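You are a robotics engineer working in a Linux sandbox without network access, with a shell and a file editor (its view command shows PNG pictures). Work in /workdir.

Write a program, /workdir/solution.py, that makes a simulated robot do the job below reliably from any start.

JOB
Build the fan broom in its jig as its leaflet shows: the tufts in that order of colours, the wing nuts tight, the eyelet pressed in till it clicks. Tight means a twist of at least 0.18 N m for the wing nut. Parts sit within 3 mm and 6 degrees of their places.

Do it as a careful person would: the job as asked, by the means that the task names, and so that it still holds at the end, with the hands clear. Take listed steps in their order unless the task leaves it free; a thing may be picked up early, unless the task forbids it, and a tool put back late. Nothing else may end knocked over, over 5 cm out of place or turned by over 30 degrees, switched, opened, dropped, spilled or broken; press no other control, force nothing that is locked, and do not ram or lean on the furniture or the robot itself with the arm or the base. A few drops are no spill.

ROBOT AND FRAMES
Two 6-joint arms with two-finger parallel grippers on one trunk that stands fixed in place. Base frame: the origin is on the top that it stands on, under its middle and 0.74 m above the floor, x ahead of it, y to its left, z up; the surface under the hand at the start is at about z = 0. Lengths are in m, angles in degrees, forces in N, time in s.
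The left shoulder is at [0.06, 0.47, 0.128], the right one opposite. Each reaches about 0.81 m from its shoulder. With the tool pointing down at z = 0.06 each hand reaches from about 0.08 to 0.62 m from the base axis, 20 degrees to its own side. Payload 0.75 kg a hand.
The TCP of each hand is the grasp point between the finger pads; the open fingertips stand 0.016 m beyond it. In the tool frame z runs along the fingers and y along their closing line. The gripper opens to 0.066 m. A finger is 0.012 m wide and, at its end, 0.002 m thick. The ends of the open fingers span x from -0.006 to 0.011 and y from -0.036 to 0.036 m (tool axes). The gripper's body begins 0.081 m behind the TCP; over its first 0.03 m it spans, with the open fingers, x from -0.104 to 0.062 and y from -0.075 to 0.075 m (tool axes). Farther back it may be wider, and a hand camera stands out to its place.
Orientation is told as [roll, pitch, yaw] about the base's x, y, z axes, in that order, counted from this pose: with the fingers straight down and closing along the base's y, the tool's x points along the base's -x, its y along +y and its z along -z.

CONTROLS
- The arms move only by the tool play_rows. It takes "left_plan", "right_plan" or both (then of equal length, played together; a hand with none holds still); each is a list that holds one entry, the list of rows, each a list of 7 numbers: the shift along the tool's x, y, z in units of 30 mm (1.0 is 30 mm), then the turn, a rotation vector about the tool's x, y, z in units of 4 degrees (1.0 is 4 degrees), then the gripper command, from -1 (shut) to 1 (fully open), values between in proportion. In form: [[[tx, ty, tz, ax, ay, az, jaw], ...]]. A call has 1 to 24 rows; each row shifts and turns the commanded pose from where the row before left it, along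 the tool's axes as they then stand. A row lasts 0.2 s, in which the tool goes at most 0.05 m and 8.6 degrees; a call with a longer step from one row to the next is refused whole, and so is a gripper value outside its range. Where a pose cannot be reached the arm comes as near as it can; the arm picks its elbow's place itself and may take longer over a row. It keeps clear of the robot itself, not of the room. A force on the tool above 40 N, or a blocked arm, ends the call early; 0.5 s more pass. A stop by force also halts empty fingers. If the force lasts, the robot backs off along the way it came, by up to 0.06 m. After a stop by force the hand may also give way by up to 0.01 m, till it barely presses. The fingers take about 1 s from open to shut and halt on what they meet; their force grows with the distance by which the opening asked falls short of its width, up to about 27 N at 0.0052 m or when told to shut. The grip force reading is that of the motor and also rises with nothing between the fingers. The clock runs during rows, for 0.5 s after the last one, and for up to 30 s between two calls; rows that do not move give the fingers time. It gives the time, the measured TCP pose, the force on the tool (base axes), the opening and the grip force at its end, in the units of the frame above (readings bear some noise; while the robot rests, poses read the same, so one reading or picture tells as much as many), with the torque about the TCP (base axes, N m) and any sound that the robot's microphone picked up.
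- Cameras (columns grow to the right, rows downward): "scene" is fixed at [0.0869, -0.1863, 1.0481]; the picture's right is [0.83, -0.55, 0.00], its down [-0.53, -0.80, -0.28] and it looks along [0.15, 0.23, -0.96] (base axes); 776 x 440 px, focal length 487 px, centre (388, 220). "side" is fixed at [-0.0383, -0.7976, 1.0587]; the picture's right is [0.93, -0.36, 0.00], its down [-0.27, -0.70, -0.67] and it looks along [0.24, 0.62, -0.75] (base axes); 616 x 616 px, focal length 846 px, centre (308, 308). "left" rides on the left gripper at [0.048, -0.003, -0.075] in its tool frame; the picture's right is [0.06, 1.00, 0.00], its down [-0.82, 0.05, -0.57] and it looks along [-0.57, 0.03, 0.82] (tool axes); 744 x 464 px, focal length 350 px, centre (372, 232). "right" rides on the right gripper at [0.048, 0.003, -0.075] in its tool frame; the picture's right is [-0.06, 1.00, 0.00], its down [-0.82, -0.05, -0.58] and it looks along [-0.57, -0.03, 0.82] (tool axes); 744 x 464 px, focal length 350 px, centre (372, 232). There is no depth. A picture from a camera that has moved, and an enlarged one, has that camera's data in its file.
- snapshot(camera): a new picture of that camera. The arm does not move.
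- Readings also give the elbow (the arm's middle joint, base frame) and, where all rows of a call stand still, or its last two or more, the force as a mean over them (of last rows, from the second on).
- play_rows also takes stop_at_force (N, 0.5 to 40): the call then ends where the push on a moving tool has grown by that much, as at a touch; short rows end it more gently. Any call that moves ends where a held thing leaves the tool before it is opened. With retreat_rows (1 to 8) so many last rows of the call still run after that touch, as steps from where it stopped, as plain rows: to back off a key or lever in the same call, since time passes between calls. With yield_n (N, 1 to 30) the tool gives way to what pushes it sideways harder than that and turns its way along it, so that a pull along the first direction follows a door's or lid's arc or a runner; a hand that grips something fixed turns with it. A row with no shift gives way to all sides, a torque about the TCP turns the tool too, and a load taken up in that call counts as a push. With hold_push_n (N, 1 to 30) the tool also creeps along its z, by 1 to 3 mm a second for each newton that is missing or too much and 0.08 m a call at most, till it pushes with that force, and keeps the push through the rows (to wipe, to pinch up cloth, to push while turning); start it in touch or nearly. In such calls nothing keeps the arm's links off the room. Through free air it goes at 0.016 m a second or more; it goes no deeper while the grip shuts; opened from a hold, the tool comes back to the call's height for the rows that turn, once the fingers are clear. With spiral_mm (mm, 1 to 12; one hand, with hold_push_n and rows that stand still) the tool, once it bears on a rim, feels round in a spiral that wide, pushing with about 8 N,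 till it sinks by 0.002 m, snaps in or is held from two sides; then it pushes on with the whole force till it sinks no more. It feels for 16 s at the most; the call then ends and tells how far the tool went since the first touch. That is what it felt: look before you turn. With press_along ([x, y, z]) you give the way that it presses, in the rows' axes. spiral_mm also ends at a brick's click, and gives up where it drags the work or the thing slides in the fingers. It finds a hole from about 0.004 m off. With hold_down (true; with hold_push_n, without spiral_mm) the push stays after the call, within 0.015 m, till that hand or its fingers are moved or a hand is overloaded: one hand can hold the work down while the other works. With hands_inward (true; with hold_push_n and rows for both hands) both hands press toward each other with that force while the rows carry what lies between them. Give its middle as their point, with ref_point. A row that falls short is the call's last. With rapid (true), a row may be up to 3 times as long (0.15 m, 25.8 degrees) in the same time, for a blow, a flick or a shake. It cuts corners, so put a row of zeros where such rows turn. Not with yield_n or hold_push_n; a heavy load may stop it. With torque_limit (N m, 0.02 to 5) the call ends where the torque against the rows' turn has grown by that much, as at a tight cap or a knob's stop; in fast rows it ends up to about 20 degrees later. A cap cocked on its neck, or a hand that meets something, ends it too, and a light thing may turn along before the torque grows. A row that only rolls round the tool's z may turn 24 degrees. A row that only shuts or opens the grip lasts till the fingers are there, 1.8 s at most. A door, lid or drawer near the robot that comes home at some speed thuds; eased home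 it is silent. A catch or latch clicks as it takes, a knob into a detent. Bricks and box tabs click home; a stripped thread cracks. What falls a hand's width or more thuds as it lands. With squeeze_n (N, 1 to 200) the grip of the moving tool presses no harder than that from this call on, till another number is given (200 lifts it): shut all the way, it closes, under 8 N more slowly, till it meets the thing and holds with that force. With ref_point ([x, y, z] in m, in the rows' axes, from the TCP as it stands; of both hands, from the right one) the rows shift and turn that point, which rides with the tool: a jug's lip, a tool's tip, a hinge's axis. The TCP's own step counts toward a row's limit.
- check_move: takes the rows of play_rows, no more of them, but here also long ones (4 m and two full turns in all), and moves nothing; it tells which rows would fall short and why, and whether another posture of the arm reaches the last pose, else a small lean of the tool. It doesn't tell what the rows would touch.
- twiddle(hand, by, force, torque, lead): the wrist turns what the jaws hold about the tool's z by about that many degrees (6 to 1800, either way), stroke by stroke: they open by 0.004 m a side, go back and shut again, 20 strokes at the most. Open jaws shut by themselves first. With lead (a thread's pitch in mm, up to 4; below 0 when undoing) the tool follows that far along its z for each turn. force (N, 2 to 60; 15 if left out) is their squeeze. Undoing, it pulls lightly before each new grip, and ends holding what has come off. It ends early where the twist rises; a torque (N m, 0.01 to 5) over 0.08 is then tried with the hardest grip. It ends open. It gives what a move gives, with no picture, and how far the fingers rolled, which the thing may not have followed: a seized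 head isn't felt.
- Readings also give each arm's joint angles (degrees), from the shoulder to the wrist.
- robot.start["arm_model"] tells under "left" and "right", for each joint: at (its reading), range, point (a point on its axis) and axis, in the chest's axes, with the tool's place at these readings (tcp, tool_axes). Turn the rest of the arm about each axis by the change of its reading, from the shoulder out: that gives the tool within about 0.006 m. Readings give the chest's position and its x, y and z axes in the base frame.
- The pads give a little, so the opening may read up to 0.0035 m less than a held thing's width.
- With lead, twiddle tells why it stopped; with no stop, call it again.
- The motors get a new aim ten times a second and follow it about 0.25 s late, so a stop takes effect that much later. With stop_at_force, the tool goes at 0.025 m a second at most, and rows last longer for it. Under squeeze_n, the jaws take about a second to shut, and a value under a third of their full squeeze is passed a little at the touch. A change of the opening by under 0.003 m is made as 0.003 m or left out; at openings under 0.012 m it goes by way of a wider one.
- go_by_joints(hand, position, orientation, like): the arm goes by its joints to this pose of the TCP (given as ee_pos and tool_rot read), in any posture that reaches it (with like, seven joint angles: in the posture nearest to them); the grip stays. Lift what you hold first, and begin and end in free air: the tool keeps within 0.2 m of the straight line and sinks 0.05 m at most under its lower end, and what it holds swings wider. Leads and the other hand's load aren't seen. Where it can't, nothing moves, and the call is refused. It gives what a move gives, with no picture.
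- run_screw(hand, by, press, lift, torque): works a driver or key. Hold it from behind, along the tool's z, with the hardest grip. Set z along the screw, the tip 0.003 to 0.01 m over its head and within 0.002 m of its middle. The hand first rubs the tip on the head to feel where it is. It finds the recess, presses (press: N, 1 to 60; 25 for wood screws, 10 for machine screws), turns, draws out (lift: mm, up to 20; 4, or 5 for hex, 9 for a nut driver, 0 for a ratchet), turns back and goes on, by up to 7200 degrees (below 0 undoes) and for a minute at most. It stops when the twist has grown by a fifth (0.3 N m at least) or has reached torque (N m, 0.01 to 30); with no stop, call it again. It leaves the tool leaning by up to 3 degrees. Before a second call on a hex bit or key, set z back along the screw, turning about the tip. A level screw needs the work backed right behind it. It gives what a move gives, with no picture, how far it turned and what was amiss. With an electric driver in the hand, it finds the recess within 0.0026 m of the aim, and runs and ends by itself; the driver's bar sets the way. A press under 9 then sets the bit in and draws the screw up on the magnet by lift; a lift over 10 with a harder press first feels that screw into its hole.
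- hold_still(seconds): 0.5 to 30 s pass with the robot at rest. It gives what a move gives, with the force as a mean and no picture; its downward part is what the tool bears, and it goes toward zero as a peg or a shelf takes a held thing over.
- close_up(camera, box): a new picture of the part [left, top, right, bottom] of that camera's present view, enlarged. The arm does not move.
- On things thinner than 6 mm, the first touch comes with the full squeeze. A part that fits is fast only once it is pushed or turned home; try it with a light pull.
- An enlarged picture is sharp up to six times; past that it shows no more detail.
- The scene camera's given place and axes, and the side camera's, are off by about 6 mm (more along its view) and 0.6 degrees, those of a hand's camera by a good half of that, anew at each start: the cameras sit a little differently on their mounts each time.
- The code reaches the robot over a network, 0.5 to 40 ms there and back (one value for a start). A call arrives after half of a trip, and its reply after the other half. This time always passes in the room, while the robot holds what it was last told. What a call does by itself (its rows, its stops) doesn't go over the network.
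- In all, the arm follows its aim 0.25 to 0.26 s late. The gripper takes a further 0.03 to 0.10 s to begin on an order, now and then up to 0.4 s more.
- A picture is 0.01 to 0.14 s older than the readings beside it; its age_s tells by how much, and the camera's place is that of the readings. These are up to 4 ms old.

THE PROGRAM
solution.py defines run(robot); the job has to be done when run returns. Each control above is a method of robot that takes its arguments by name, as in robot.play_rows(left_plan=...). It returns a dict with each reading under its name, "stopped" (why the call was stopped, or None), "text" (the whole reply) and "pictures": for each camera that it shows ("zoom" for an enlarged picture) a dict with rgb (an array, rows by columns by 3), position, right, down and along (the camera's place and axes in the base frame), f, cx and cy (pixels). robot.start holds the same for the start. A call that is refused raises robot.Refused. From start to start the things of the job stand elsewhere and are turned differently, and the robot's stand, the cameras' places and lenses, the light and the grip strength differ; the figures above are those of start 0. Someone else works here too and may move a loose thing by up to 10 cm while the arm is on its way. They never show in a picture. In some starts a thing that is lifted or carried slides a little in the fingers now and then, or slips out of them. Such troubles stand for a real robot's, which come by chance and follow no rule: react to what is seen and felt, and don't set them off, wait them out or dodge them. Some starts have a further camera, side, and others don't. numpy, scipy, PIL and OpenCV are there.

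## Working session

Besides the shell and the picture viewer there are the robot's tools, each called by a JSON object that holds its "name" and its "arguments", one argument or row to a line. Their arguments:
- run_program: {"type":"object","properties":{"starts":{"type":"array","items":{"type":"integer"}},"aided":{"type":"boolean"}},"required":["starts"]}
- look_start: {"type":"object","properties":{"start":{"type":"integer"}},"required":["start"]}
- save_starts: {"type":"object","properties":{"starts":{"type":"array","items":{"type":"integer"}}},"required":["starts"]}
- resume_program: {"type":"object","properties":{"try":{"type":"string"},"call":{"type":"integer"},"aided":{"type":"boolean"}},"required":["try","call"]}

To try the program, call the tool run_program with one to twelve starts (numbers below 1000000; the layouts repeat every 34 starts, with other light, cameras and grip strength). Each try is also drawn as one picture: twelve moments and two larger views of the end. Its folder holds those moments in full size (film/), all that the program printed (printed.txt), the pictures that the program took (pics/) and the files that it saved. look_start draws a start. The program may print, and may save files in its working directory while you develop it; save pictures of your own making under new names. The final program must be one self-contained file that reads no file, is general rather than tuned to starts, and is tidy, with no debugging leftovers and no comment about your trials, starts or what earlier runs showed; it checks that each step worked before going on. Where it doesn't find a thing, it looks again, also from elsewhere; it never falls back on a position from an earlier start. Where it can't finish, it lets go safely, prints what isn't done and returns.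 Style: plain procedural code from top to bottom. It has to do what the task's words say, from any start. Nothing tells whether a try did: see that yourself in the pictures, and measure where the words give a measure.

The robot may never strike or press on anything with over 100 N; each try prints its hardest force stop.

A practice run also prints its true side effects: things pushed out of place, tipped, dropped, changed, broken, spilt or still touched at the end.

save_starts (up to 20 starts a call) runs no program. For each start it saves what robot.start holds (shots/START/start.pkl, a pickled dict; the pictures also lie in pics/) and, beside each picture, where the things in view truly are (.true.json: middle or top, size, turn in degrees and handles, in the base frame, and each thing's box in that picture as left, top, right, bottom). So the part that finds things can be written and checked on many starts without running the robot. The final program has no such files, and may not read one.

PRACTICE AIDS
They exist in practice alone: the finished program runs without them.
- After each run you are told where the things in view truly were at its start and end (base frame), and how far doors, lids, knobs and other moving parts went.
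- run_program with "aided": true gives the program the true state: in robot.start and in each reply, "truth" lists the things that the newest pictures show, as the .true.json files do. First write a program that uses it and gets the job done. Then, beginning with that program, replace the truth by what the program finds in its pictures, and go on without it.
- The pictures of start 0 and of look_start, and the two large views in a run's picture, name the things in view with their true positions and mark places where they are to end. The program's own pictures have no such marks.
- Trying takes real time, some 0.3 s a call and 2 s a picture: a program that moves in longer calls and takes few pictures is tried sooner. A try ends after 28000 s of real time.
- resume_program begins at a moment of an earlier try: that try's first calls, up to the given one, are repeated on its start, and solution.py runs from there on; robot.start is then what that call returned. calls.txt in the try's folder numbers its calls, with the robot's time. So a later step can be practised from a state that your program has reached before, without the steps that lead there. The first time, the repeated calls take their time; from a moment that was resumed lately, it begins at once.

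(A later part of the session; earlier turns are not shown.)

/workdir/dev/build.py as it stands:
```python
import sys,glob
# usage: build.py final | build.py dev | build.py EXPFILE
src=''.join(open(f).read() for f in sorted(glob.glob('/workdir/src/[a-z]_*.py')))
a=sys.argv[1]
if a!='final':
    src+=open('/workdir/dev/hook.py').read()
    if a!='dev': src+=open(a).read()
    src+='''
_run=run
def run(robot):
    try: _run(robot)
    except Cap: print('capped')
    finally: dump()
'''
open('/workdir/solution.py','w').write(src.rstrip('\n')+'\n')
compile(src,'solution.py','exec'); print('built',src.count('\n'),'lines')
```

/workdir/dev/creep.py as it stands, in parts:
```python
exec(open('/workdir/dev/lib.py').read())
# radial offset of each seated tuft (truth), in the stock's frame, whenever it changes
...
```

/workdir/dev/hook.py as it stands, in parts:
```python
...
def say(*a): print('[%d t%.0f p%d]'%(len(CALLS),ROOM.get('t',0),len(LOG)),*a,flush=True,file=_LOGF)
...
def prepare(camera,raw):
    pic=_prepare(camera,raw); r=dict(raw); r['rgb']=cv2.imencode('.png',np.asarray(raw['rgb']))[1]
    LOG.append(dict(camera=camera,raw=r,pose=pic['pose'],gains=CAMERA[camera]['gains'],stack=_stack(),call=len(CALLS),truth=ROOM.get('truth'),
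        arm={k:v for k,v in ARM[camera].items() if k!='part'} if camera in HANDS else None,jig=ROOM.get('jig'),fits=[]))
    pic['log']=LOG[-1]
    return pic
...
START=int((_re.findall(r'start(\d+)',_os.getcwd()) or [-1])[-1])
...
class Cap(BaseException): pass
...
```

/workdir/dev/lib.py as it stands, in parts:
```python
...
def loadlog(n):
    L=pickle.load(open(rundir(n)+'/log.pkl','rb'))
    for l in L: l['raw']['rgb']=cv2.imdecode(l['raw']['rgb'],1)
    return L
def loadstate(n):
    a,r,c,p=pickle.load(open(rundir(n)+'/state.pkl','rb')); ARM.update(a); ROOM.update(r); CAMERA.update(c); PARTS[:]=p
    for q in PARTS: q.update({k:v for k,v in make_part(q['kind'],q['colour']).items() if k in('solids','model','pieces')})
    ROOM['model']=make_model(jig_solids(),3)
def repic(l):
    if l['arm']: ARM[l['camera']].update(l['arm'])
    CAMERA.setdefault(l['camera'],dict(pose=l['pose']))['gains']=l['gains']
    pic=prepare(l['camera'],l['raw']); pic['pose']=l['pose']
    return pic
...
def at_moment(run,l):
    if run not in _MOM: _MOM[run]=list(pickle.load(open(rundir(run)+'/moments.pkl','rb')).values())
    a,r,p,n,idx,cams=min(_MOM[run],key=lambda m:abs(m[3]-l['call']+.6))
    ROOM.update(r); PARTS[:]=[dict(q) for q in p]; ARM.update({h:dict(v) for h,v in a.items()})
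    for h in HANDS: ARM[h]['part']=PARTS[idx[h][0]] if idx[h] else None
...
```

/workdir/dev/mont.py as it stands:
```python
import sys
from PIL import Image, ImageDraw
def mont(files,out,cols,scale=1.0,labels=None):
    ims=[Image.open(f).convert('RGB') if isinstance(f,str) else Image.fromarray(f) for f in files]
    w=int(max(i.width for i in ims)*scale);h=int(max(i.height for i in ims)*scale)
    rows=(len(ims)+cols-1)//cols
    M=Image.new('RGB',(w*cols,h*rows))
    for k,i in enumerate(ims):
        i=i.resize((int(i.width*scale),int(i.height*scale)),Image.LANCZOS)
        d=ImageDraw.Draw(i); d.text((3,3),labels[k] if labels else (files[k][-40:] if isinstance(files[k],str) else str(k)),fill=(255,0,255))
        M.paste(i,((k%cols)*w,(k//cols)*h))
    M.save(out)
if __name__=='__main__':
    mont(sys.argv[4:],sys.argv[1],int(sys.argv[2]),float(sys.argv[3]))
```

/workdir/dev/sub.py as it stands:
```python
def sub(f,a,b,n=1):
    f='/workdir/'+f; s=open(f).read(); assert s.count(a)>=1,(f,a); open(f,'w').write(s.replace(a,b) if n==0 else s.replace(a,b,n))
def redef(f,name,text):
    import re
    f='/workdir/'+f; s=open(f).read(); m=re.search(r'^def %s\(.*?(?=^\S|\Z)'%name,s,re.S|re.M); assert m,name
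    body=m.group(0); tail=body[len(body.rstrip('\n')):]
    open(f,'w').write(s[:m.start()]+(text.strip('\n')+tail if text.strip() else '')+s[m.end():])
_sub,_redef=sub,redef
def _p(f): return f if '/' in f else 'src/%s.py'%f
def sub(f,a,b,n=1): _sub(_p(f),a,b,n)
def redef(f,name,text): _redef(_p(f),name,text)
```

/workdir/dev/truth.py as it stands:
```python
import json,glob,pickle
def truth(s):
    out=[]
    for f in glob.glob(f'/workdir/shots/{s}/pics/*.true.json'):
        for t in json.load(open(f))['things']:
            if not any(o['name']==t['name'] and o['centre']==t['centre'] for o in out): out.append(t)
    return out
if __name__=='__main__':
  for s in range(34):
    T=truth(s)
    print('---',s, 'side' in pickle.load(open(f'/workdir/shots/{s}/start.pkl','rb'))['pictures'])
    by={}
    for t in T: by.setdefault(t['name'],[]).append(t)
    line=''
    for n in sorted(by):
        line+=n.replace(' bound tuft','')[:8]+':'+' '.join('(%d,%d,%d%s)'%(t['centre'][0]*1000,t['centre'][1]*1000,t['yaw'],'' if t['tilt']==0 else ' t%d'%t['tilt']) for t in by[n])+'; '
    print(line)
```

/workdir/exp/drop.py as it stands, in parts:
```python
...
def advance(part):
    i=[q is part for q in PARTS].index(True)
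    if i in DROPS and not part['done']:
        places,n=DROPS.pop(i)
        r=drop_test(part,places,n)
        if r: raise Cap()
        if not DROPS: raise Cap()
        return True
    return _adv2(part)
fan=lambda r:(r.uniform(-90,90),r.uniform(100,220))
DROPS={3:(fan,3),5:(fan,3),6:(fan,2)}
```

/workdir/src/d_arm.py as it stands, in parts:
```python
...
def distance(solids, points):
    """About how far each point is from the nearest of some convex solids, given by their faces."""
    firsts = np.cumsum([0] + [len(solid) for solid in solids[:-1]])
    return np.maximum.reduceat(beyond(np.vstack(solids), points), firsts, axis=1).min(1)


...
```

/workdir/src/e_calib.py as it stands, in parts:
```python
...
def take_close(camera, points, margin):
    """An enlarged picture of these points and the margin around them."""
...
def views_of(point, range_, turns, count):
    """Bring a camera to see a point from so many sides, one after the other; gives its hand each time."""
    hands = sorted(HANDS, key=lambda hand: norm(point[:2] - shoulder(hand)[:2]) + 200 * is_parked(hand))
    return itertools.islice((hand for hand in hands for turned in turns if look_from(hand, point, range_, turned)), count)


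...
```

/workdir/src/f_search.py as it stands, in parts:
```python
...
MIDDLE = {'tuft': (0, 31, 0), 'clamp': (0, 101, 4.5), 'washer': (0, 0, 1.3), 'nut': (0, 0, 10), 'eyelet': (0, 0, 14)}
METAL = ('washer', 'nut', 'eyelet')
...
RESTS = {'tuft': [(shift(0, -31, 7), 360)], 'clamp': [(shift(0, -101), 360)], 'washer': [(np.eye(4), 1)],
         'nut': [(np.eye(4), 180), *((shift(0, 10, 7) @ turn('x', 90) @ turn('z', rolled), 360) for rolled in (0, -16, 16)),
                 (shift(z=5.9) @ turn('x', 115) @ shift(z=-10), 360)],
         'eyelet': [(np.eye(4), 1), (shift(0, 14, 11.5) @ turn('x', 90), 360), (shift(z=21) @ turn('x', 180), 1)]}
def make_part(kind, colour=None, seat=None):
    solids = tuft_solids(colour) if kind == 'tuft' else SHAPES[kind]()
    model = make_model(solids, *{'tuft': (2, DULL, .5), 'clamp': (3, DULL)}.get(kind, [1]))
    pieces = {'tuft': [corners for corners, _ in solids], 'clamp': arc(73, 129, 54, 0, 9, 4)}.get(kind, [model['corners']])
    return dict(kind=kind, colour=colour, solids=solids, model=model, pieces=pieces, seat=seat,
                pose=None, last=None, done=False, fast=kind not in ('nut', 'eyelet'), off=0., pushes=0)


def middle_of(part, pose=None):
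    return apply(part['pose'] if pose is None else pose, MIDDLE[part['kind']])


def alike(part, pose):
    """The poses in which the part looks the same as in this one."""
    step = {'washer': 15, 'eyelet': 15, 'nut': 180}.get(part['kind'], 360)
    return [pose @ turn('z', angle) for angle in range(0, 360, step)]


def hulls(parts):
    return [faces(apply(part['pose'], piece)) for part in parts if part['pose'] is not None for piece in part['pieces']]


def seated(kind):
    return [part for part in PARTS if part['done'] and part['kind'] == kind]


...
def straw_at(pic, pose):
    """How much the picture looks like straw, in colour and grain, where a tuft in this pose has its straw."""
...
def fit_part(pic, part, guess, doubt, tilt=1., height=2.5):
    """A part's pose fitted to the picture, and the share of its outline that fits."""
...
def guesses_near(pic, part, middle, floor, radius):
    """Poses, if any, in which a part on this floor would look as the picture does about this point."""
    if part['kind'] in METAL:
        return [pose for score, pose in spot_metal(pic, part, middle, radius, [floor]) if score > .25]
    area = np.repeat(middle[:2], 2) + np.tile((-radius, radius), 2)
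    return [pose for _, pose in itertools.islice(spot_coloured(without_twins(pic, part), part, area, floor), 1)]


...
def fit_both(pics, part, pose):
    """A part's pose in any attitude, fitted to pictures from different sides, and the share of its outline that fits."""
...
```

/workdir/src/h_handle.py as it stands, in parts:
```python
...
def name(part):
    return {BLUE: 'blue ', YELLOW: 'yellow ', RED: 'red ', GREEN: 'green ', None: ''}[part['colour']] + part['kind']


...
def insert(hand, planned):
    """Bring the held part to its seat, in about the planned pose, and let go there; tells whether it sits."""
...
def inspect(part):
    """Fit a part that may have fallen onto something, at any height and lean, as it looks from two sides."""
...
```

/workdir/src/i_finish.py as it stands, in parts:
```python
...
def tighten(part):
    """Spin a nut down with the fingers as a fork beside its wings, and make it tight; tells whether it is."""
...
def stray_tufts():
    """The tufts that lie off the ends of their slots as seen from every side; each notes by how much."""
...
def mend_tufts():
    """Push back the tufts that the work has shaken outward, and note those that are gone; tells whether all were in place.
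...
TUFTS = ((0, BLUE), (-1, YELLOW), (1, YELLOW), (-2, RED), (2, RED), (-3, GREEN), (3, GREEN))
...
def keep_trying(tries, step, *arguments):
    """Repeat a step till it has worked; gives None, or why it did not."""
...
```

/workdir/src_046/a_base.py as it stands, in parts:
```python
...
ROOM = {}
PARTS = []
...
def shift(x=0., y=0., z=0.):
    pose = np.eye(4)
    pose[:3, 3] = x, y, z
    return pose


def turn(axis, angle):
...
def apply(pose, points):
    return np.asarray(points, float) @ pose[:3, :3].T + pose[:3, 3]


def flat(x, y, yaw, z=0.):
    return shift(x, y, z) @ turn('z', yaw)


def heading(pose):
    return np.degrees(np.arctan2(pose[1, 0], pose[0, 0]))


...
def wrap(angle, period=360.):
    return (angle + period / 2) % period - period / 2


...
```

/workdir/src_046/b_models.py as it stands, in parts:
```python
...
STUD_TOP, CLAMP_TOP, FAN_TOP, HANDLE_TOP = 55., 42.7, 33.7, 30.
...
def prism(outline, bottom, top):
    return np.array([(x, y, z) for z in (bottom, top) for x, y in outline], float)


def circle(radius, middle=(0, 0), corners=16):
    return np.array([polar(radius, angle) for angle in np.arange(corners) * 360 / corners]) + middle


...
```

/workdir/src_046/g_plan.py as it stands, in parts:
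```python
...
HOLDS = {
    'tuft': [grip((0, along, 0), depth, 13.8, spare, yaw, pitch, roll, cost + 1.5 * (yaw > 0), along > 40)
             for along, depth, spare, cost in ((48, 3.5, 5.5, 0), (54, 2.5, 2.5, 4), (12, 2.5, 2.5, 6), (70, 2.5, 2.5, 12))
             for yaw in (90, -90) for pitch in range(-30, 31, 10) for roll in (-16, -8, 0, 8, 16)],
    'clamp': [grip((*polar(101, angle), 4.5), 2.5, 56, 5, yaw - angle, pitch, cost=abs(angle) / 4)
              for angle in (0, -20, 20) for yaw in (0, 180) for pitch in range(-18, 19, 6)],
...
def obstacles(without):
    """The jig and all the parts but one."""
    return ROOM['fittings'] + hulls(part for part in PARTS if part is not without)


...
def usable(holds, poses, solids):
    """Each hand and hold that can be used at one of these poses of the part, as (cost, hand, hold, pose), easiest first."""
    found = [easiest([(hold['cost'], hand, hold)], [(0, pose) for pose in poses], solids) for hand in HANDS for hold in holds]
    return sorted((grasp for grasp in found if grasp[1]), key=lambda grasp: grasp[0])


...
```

View /workdir/viz/show.png

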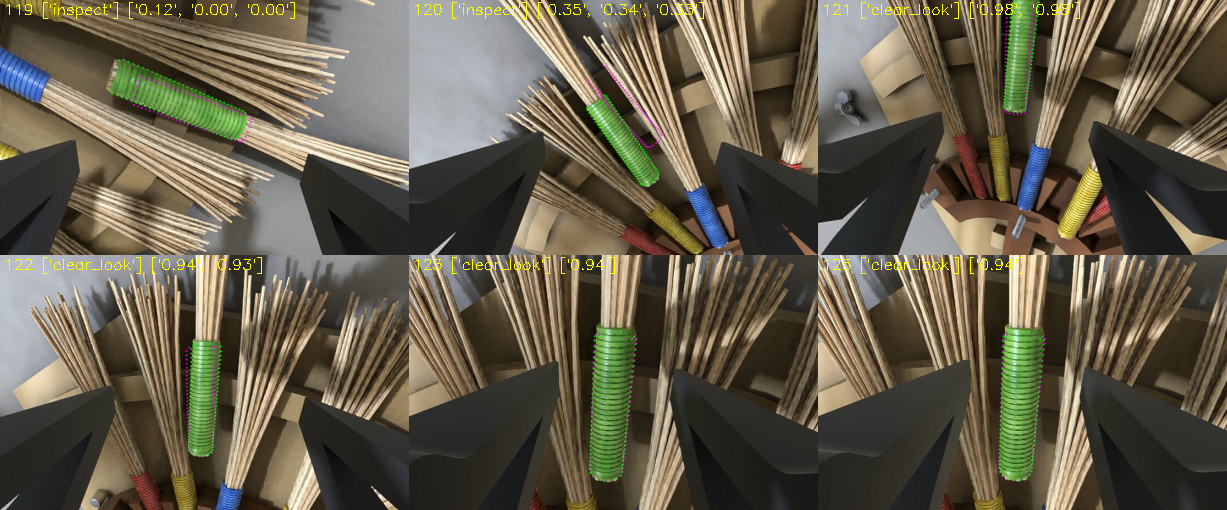

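```bash
cd /workdir; cat > /tmp/e5.py <<'EOF'
import sys; sys.path.insert(0,'/workdir/dev')
from sub import sub, redef
S='f_search'
redef(S,'fit_coloured','''def facing(pics, part, pose, margin=0.):
    """The pose, or the same binding with the straw at its other end if the pictures show that by such a margin."""
    flipped = pose @ flat(0, 62, 180)
    return flipped if part['kind'] == 'tuft' and sum(straw_at(pic, flipped) - straw_at(pic, pose) for pic in pics) > margin else pose


def fit_coloured(pic, part, guess, **doubts):
    """The pose of a tuft or the clamp that lies about where it is guessed, or None."""
    middle, rest = middle_of(part, guess), RESTS[part['kind']][0][0]
    floor = middle[2] - middle_of(part, rest)[2]
    guesses = [shift(*middle_of(part, spot)) @ turn('z', wrap(heading(spot) - heading(guess), 180 if part['kind'] == 'tuft' else 360))
               @ shift(*-middle) @ guess for spot in guesses_near(pic, part, middle, floor, 20)]
    pose, share = max((fit_part(pic, part, pose, 4, **doubts) for pose in guesses + [guess]), key=lambda fit: fit[1])
    return facing([pic], part, pose, .3 * (floor > 8)) if share > .5 else None
''')
sub(S,'''        poses = [flat(*places[peak][:2], yaws[peak] + flip, floor) @ rest for flip in (0, 180)]
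        yield score[peak], max(poses, key=lambda pose: straw_at(pic, pose)) if part['kind'] == 'tuft' else poses[0]
''','''        yield score[peak], facing([pic], part, flat(*places[peak][:2], yaws[peak], floor) @ rest)
''')
sub(S,'''def levelled(part, pose):''','''def fit_fallen(pics, part):
    """The pose of a part that may lie on something, at any height and lean, near where it was taken to lie; or None."""
    middle, radius = middle_of(part), 20 if part['kind'] in METAL else 60
    guesses = [pose for pic in pics for floor in (0, 12, 23, 34, 45) for pose in guesses_near(pic, part, middle, floor, radius)]
    pose, share = max((fit_both(pics, part, guess) for guess in [part['pose']] + guesses), key=lambda fit: fit[1])
    if part['kind'] == 'tuft':
        pose = facing(pics, part, pose @ turn('y', np.degrees(np.arctan2(-pose[2, 0], pose[2, 2]))))
    return pose if share > .45 else None


def levelled(part, pose):''')
sub(S,"(HANDLE_TOP + 1, stock)","(HANDLE_TOP + 2.5, stock)")
sub(S,"np.array([(*point[:2], z - 2)])","np.array([(*point[:2], z - 3)])")
redef('h_handle','inspect','''def inspect(part):
    """Look from two sides at a part that lies so near other things that it may have fallen onto them."""
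    middle, reach = middle_of(part), 35 if part['kind'] in METAL else 130
    if distance(obstacles(part), np.array([(*middle[:2], 6)]))[0] < reach:
        around = middle + prism(circle(reach * .8, corners=4), 0, 35)
        pics = [take_close(hand, around, 5) for hand in views_of(np.r_[middle[:2], 20], 170, (75, -75, 0), 2)]
        pose = fit_fallen(pics, part) if pics else None
        part['pose'] = part['pose'] if pose is None else levelled(part, pose)
''')
EOF
python3 /tmp/e5.py; cat > dev/t_insp.py <<'EOF'
exec(open('/workdir/dev/lib.py').read())
run=int(sys.argv[1])
for st in map(int,sys.argv[2:]):
    R=(run,st); L=loadlog(R); loadstate(R); seen=set()
    for i,l in enumerate(L[:-1]):
        if 'inspect' in l['stack'] and 'inspect' in L[i+1]['stack']:
            at_moment(R,dict(l,call=l['call']-1))
            kind,col=L[i+1]['fits'][0]['name']; g=L[i+1]['fits'][0]['guess']
            part=min((p for p in PARTS if (p['kind'],p['colour'])==(kind,col) and p['pose'] is not None and not p['done']),key=lambda p:norm(p['pose']-g))
            part.update({k:v for k,v in make_part(kind,col).items() if k in('solids','model','pieces')})
            pics=[repic(L[i]),repic(L[i+1])]; t=time.time()
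            pose=fit_fallen(pics,part)
            if pose is None: print(st,i,'NONE'); continue
            w={'clamp':'bar'}.get(kind,name(part).replace(' tuft',''))
            c=apply(pose,{'tuft':(0,83.5,0),'clamp':(0,86,4.5),'eyelet':(0,0,10.5)}.get(kind,MIDDLE[kind]))
            T=min([t for t in L[i+1]['truth'] if w in t['name']],key=lambda t:norm(np.array(t['centre'])*1000-c))
            key=tuple(T['centre'])
            if key in seen: continue
            seen.add(key)
            print(st,i,middle_of(part,pose).round(),'err',(c-np.array(T['centre'])*1000).round(),pose[2,:3].round(2),*([np.round([straw_at(p,pose)-straw_at(p,pose@flat(0,62,180)) for p in pics],2)] if kind=='tuft' else [T['yaw'],T['tilt']]),'%.0fs'%(time.time()-t))
EOF
(python3 dev/t_insp.py 47 0 7 22 > /tmp/a.txt &  python3 dev/t_insp.py 47 3 17 29 > /tmp/b.txt; wait); cat /tmp/a.txt /tmp/b.txt
```

```text
0 51 [258. 161.  28.] err [-1.  1.  1.] [-0.44 -0.06  0.89] [1.66 1.56] 4s
0 57 [313. 157.  29.] err [-1.  2. -0.] [ 0.02 -0.1   0.99] [0.99 1.57] 3s
0 74 [292. 156.  41.] err [-1.  2. -0.] [-0.17 -0.26  0.95] [0.93 1.47] 3s
0 98 [405. 184.  25.] err [-2.  2. -2.] [-0.04 -0.17  0.99] [0.85 1.01] 5s
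0 119 [311. 167.  29.] err [-2.  2.  1.] [-0.14 -0.16  0.98] [0.58 1.53] 3s
7 32 [582. 298.   9.] err [-5.  1.  4.] [0.16 0.05 0.99] [2.07 2.07] 4s
7 56 [326.  22.  40.] err [-4.  1. -0.] [-0.   -0.01  1.  ] [1.63 1.14] 3s
7 62 [429.  66.  43.] err [-4.  1.  1.] [ 0.16 -0.27  0.95] [1.45 1.34] 4s
7 68 [374.   5.  48.] err [-3.  1. -1.] [ 0.04 -0.18  0.98] [0.87 0.65] 3s
7 92 [449. 125.  41.] err [-3.  1. -0.] [ 0.1  -0.03  0.99] [1.47 1.55] 3s
7 98 [412.  86.  41.] err [-3.  2.  0.] [ 0.26 -0.02  0.97] [ 0.92 -0.32] 3s
7 104 [442. 108.  38.] err [-3.  3.  1.] [0.04 0.11 0.99] [1.41 1.3 ] 3s
7 119 [406. 138.  27.] err [-4.  1. -1.] [-0.15 -0.19  0.97] [0.7  1.29] 4s
7 125 [404. 102.  33.] err [-4.  2. -1.] [ 0.04 -0.22  0.97] [1.06 1.65] 5s
22 69 [364. -56.  35.] err [ 6. -0.  0.] [ 0.17 -0.2   0.96] [2.5 1.5] 3s
22 75 [325.  49.  21.] err [ 7. -0.  1.] [ 0.31 -0.01  0.95] [1.68 1.88] 4s
22 81 [488.  98.  28.] err [ 7. -1.  2.] [0.13 0.16 0.98] [1.26 1.97] 5s
22 105 [392.   6.  57.] err [ 4. -5. 11.] [-0.25 -0.09  0.97] [1.6  0.91] 3s
22 132 [448.  73.  34.] err [ 8. -2.  2.] [ 0.47 -0.14  0.87] [1.33 0.75] 4s
22 143 [314.  16.  27.] err [ 7. -1.  0.] [0.08 0.01 1.  ] [1.31 1.56] 4s
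22 158 [434.  29.  42.] err [ 6. -1. -0.] [-0.03 -0.02  1.  ] [1.26 1.62] 4s
22 164 [401.  81.  37.] err [ 7. -2. -0.] [-0.02 -0.21  0.98] [1.22 1.36] 4s
3 56 [260.  77.  25.] err [-1.  2. -0.] [-0.21 -0.14  0.97] [0.9  0.42] 4s
3 62 [393.  51.  46.] err [-2.  4.  0.] [ 0.11 -0.16  0.98] [0.65 0.73] 3s
3 68 [322.  38.  36.] err [-1.  3.  1.] [-0.05 -0.21  0.98] [1.11 1.32] 4s
3 98 [328. -36.  41.] err [-2.  3. -1.] [-0.15 -0.01  0.99] [0.95 1.32] 3s
3 104 [277. -32.  41.] err [-2.  2.  1.] [-0.01  0.02  1.  ] [1.61 1.32] 4s
3 110 [274. -27.  40.] err [-1.  3. -2.] [ 0.02 -0.03  1.  ] [1.   1.23] 4s
3 125 [311.  24.  41.] err [-1.  3. -0.] [ 0.06 -0.25  0.97] [0.68 1.37] 5s
3 131 [261.  59.  28.] err [-2.  2. -0.] [-0.13 -0.16  0.98] [1.09 0.42] 4s
17 61 [207.  31.   7.] err [-1. -1.  3.] [-0.    0.05  1.  ] [0.95 1.4 ] 3s
17 67 [397. -23.  41.] err [ 0. -1.  1.] [ 0.11 -0.03  0.99] [1.49 1.13] 3s
17 74 [387. -41.  44.] err [-0. -1.  0.] [ 0.1  -0.12  0.99] [1.4  0.77] 3s
17 98 [314.  74.  26.] err [-1. -0.  1.] [-0.05 -0.14  0.99] [0.96 1.23] 3s
17 104 [446.  61.  42.] err [ 0. -0.  2.] [0.   0.01 1.  ] [0.37 1.44] 4s
17 110 [409.  77.  42.] err [-0.  0.  1.] [ 0.19 -0.01  0.98] [1.71 0.79] 3s
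17 125 [317. -17.  40.] err [ 0. -1. -1.] [-0.07 -0.01  1.  ] [0.96 1.39] 3s
17 131 [303.  15.  40.] err [-1. -1. -0.] [ 0.16 -0.01  0.99] [0.74 0.53] 3s
29 43 [511. 257.   7.] err [ 6. -5.  1.] [0.01 0.01 1.  ] [1.84 1.83] 3s
29 77 [350. 138.  37.] err [ 4. -2. -1.] [ 0.2  -0.13  0.97] [1.67 1.91] 4s
29 84 [301. 232.  20.] err [ 5. -0. -1.] [ 0.01 -0.11  0.99] [2.17 2.34] 5s
29 90 [397. 164.  51.] err [ 5. -2. -0.] [ 0.09 -0.25  0.96] [1.81 1.43] 5s
29 114 [319. 228.  26.] err [ 5. -2.  0.] [ 0.02 -0.14  0.99] [0.76 1.18] 4s
29 120 [484. 233.  40.] err [ 6. -4. -0.] [ 0.09 -0.25  0.96] [0.58 0.39] 3s
29 126 [433. 168.  41.] err [ 5. -2.  1.] [-0.13 -0.    0.99] [1.6  1.03] 4s
29 141 [333. 215.  28.] err [ 5. -2.  0.] [ 0.42 -0.16  0.89] [0.96 1.65] 8s
29 180 [345. 139.  42.] err [ 2. -1. -0.] [-0.12 -0.04  0.99] [0.58 1.43] 3s
```

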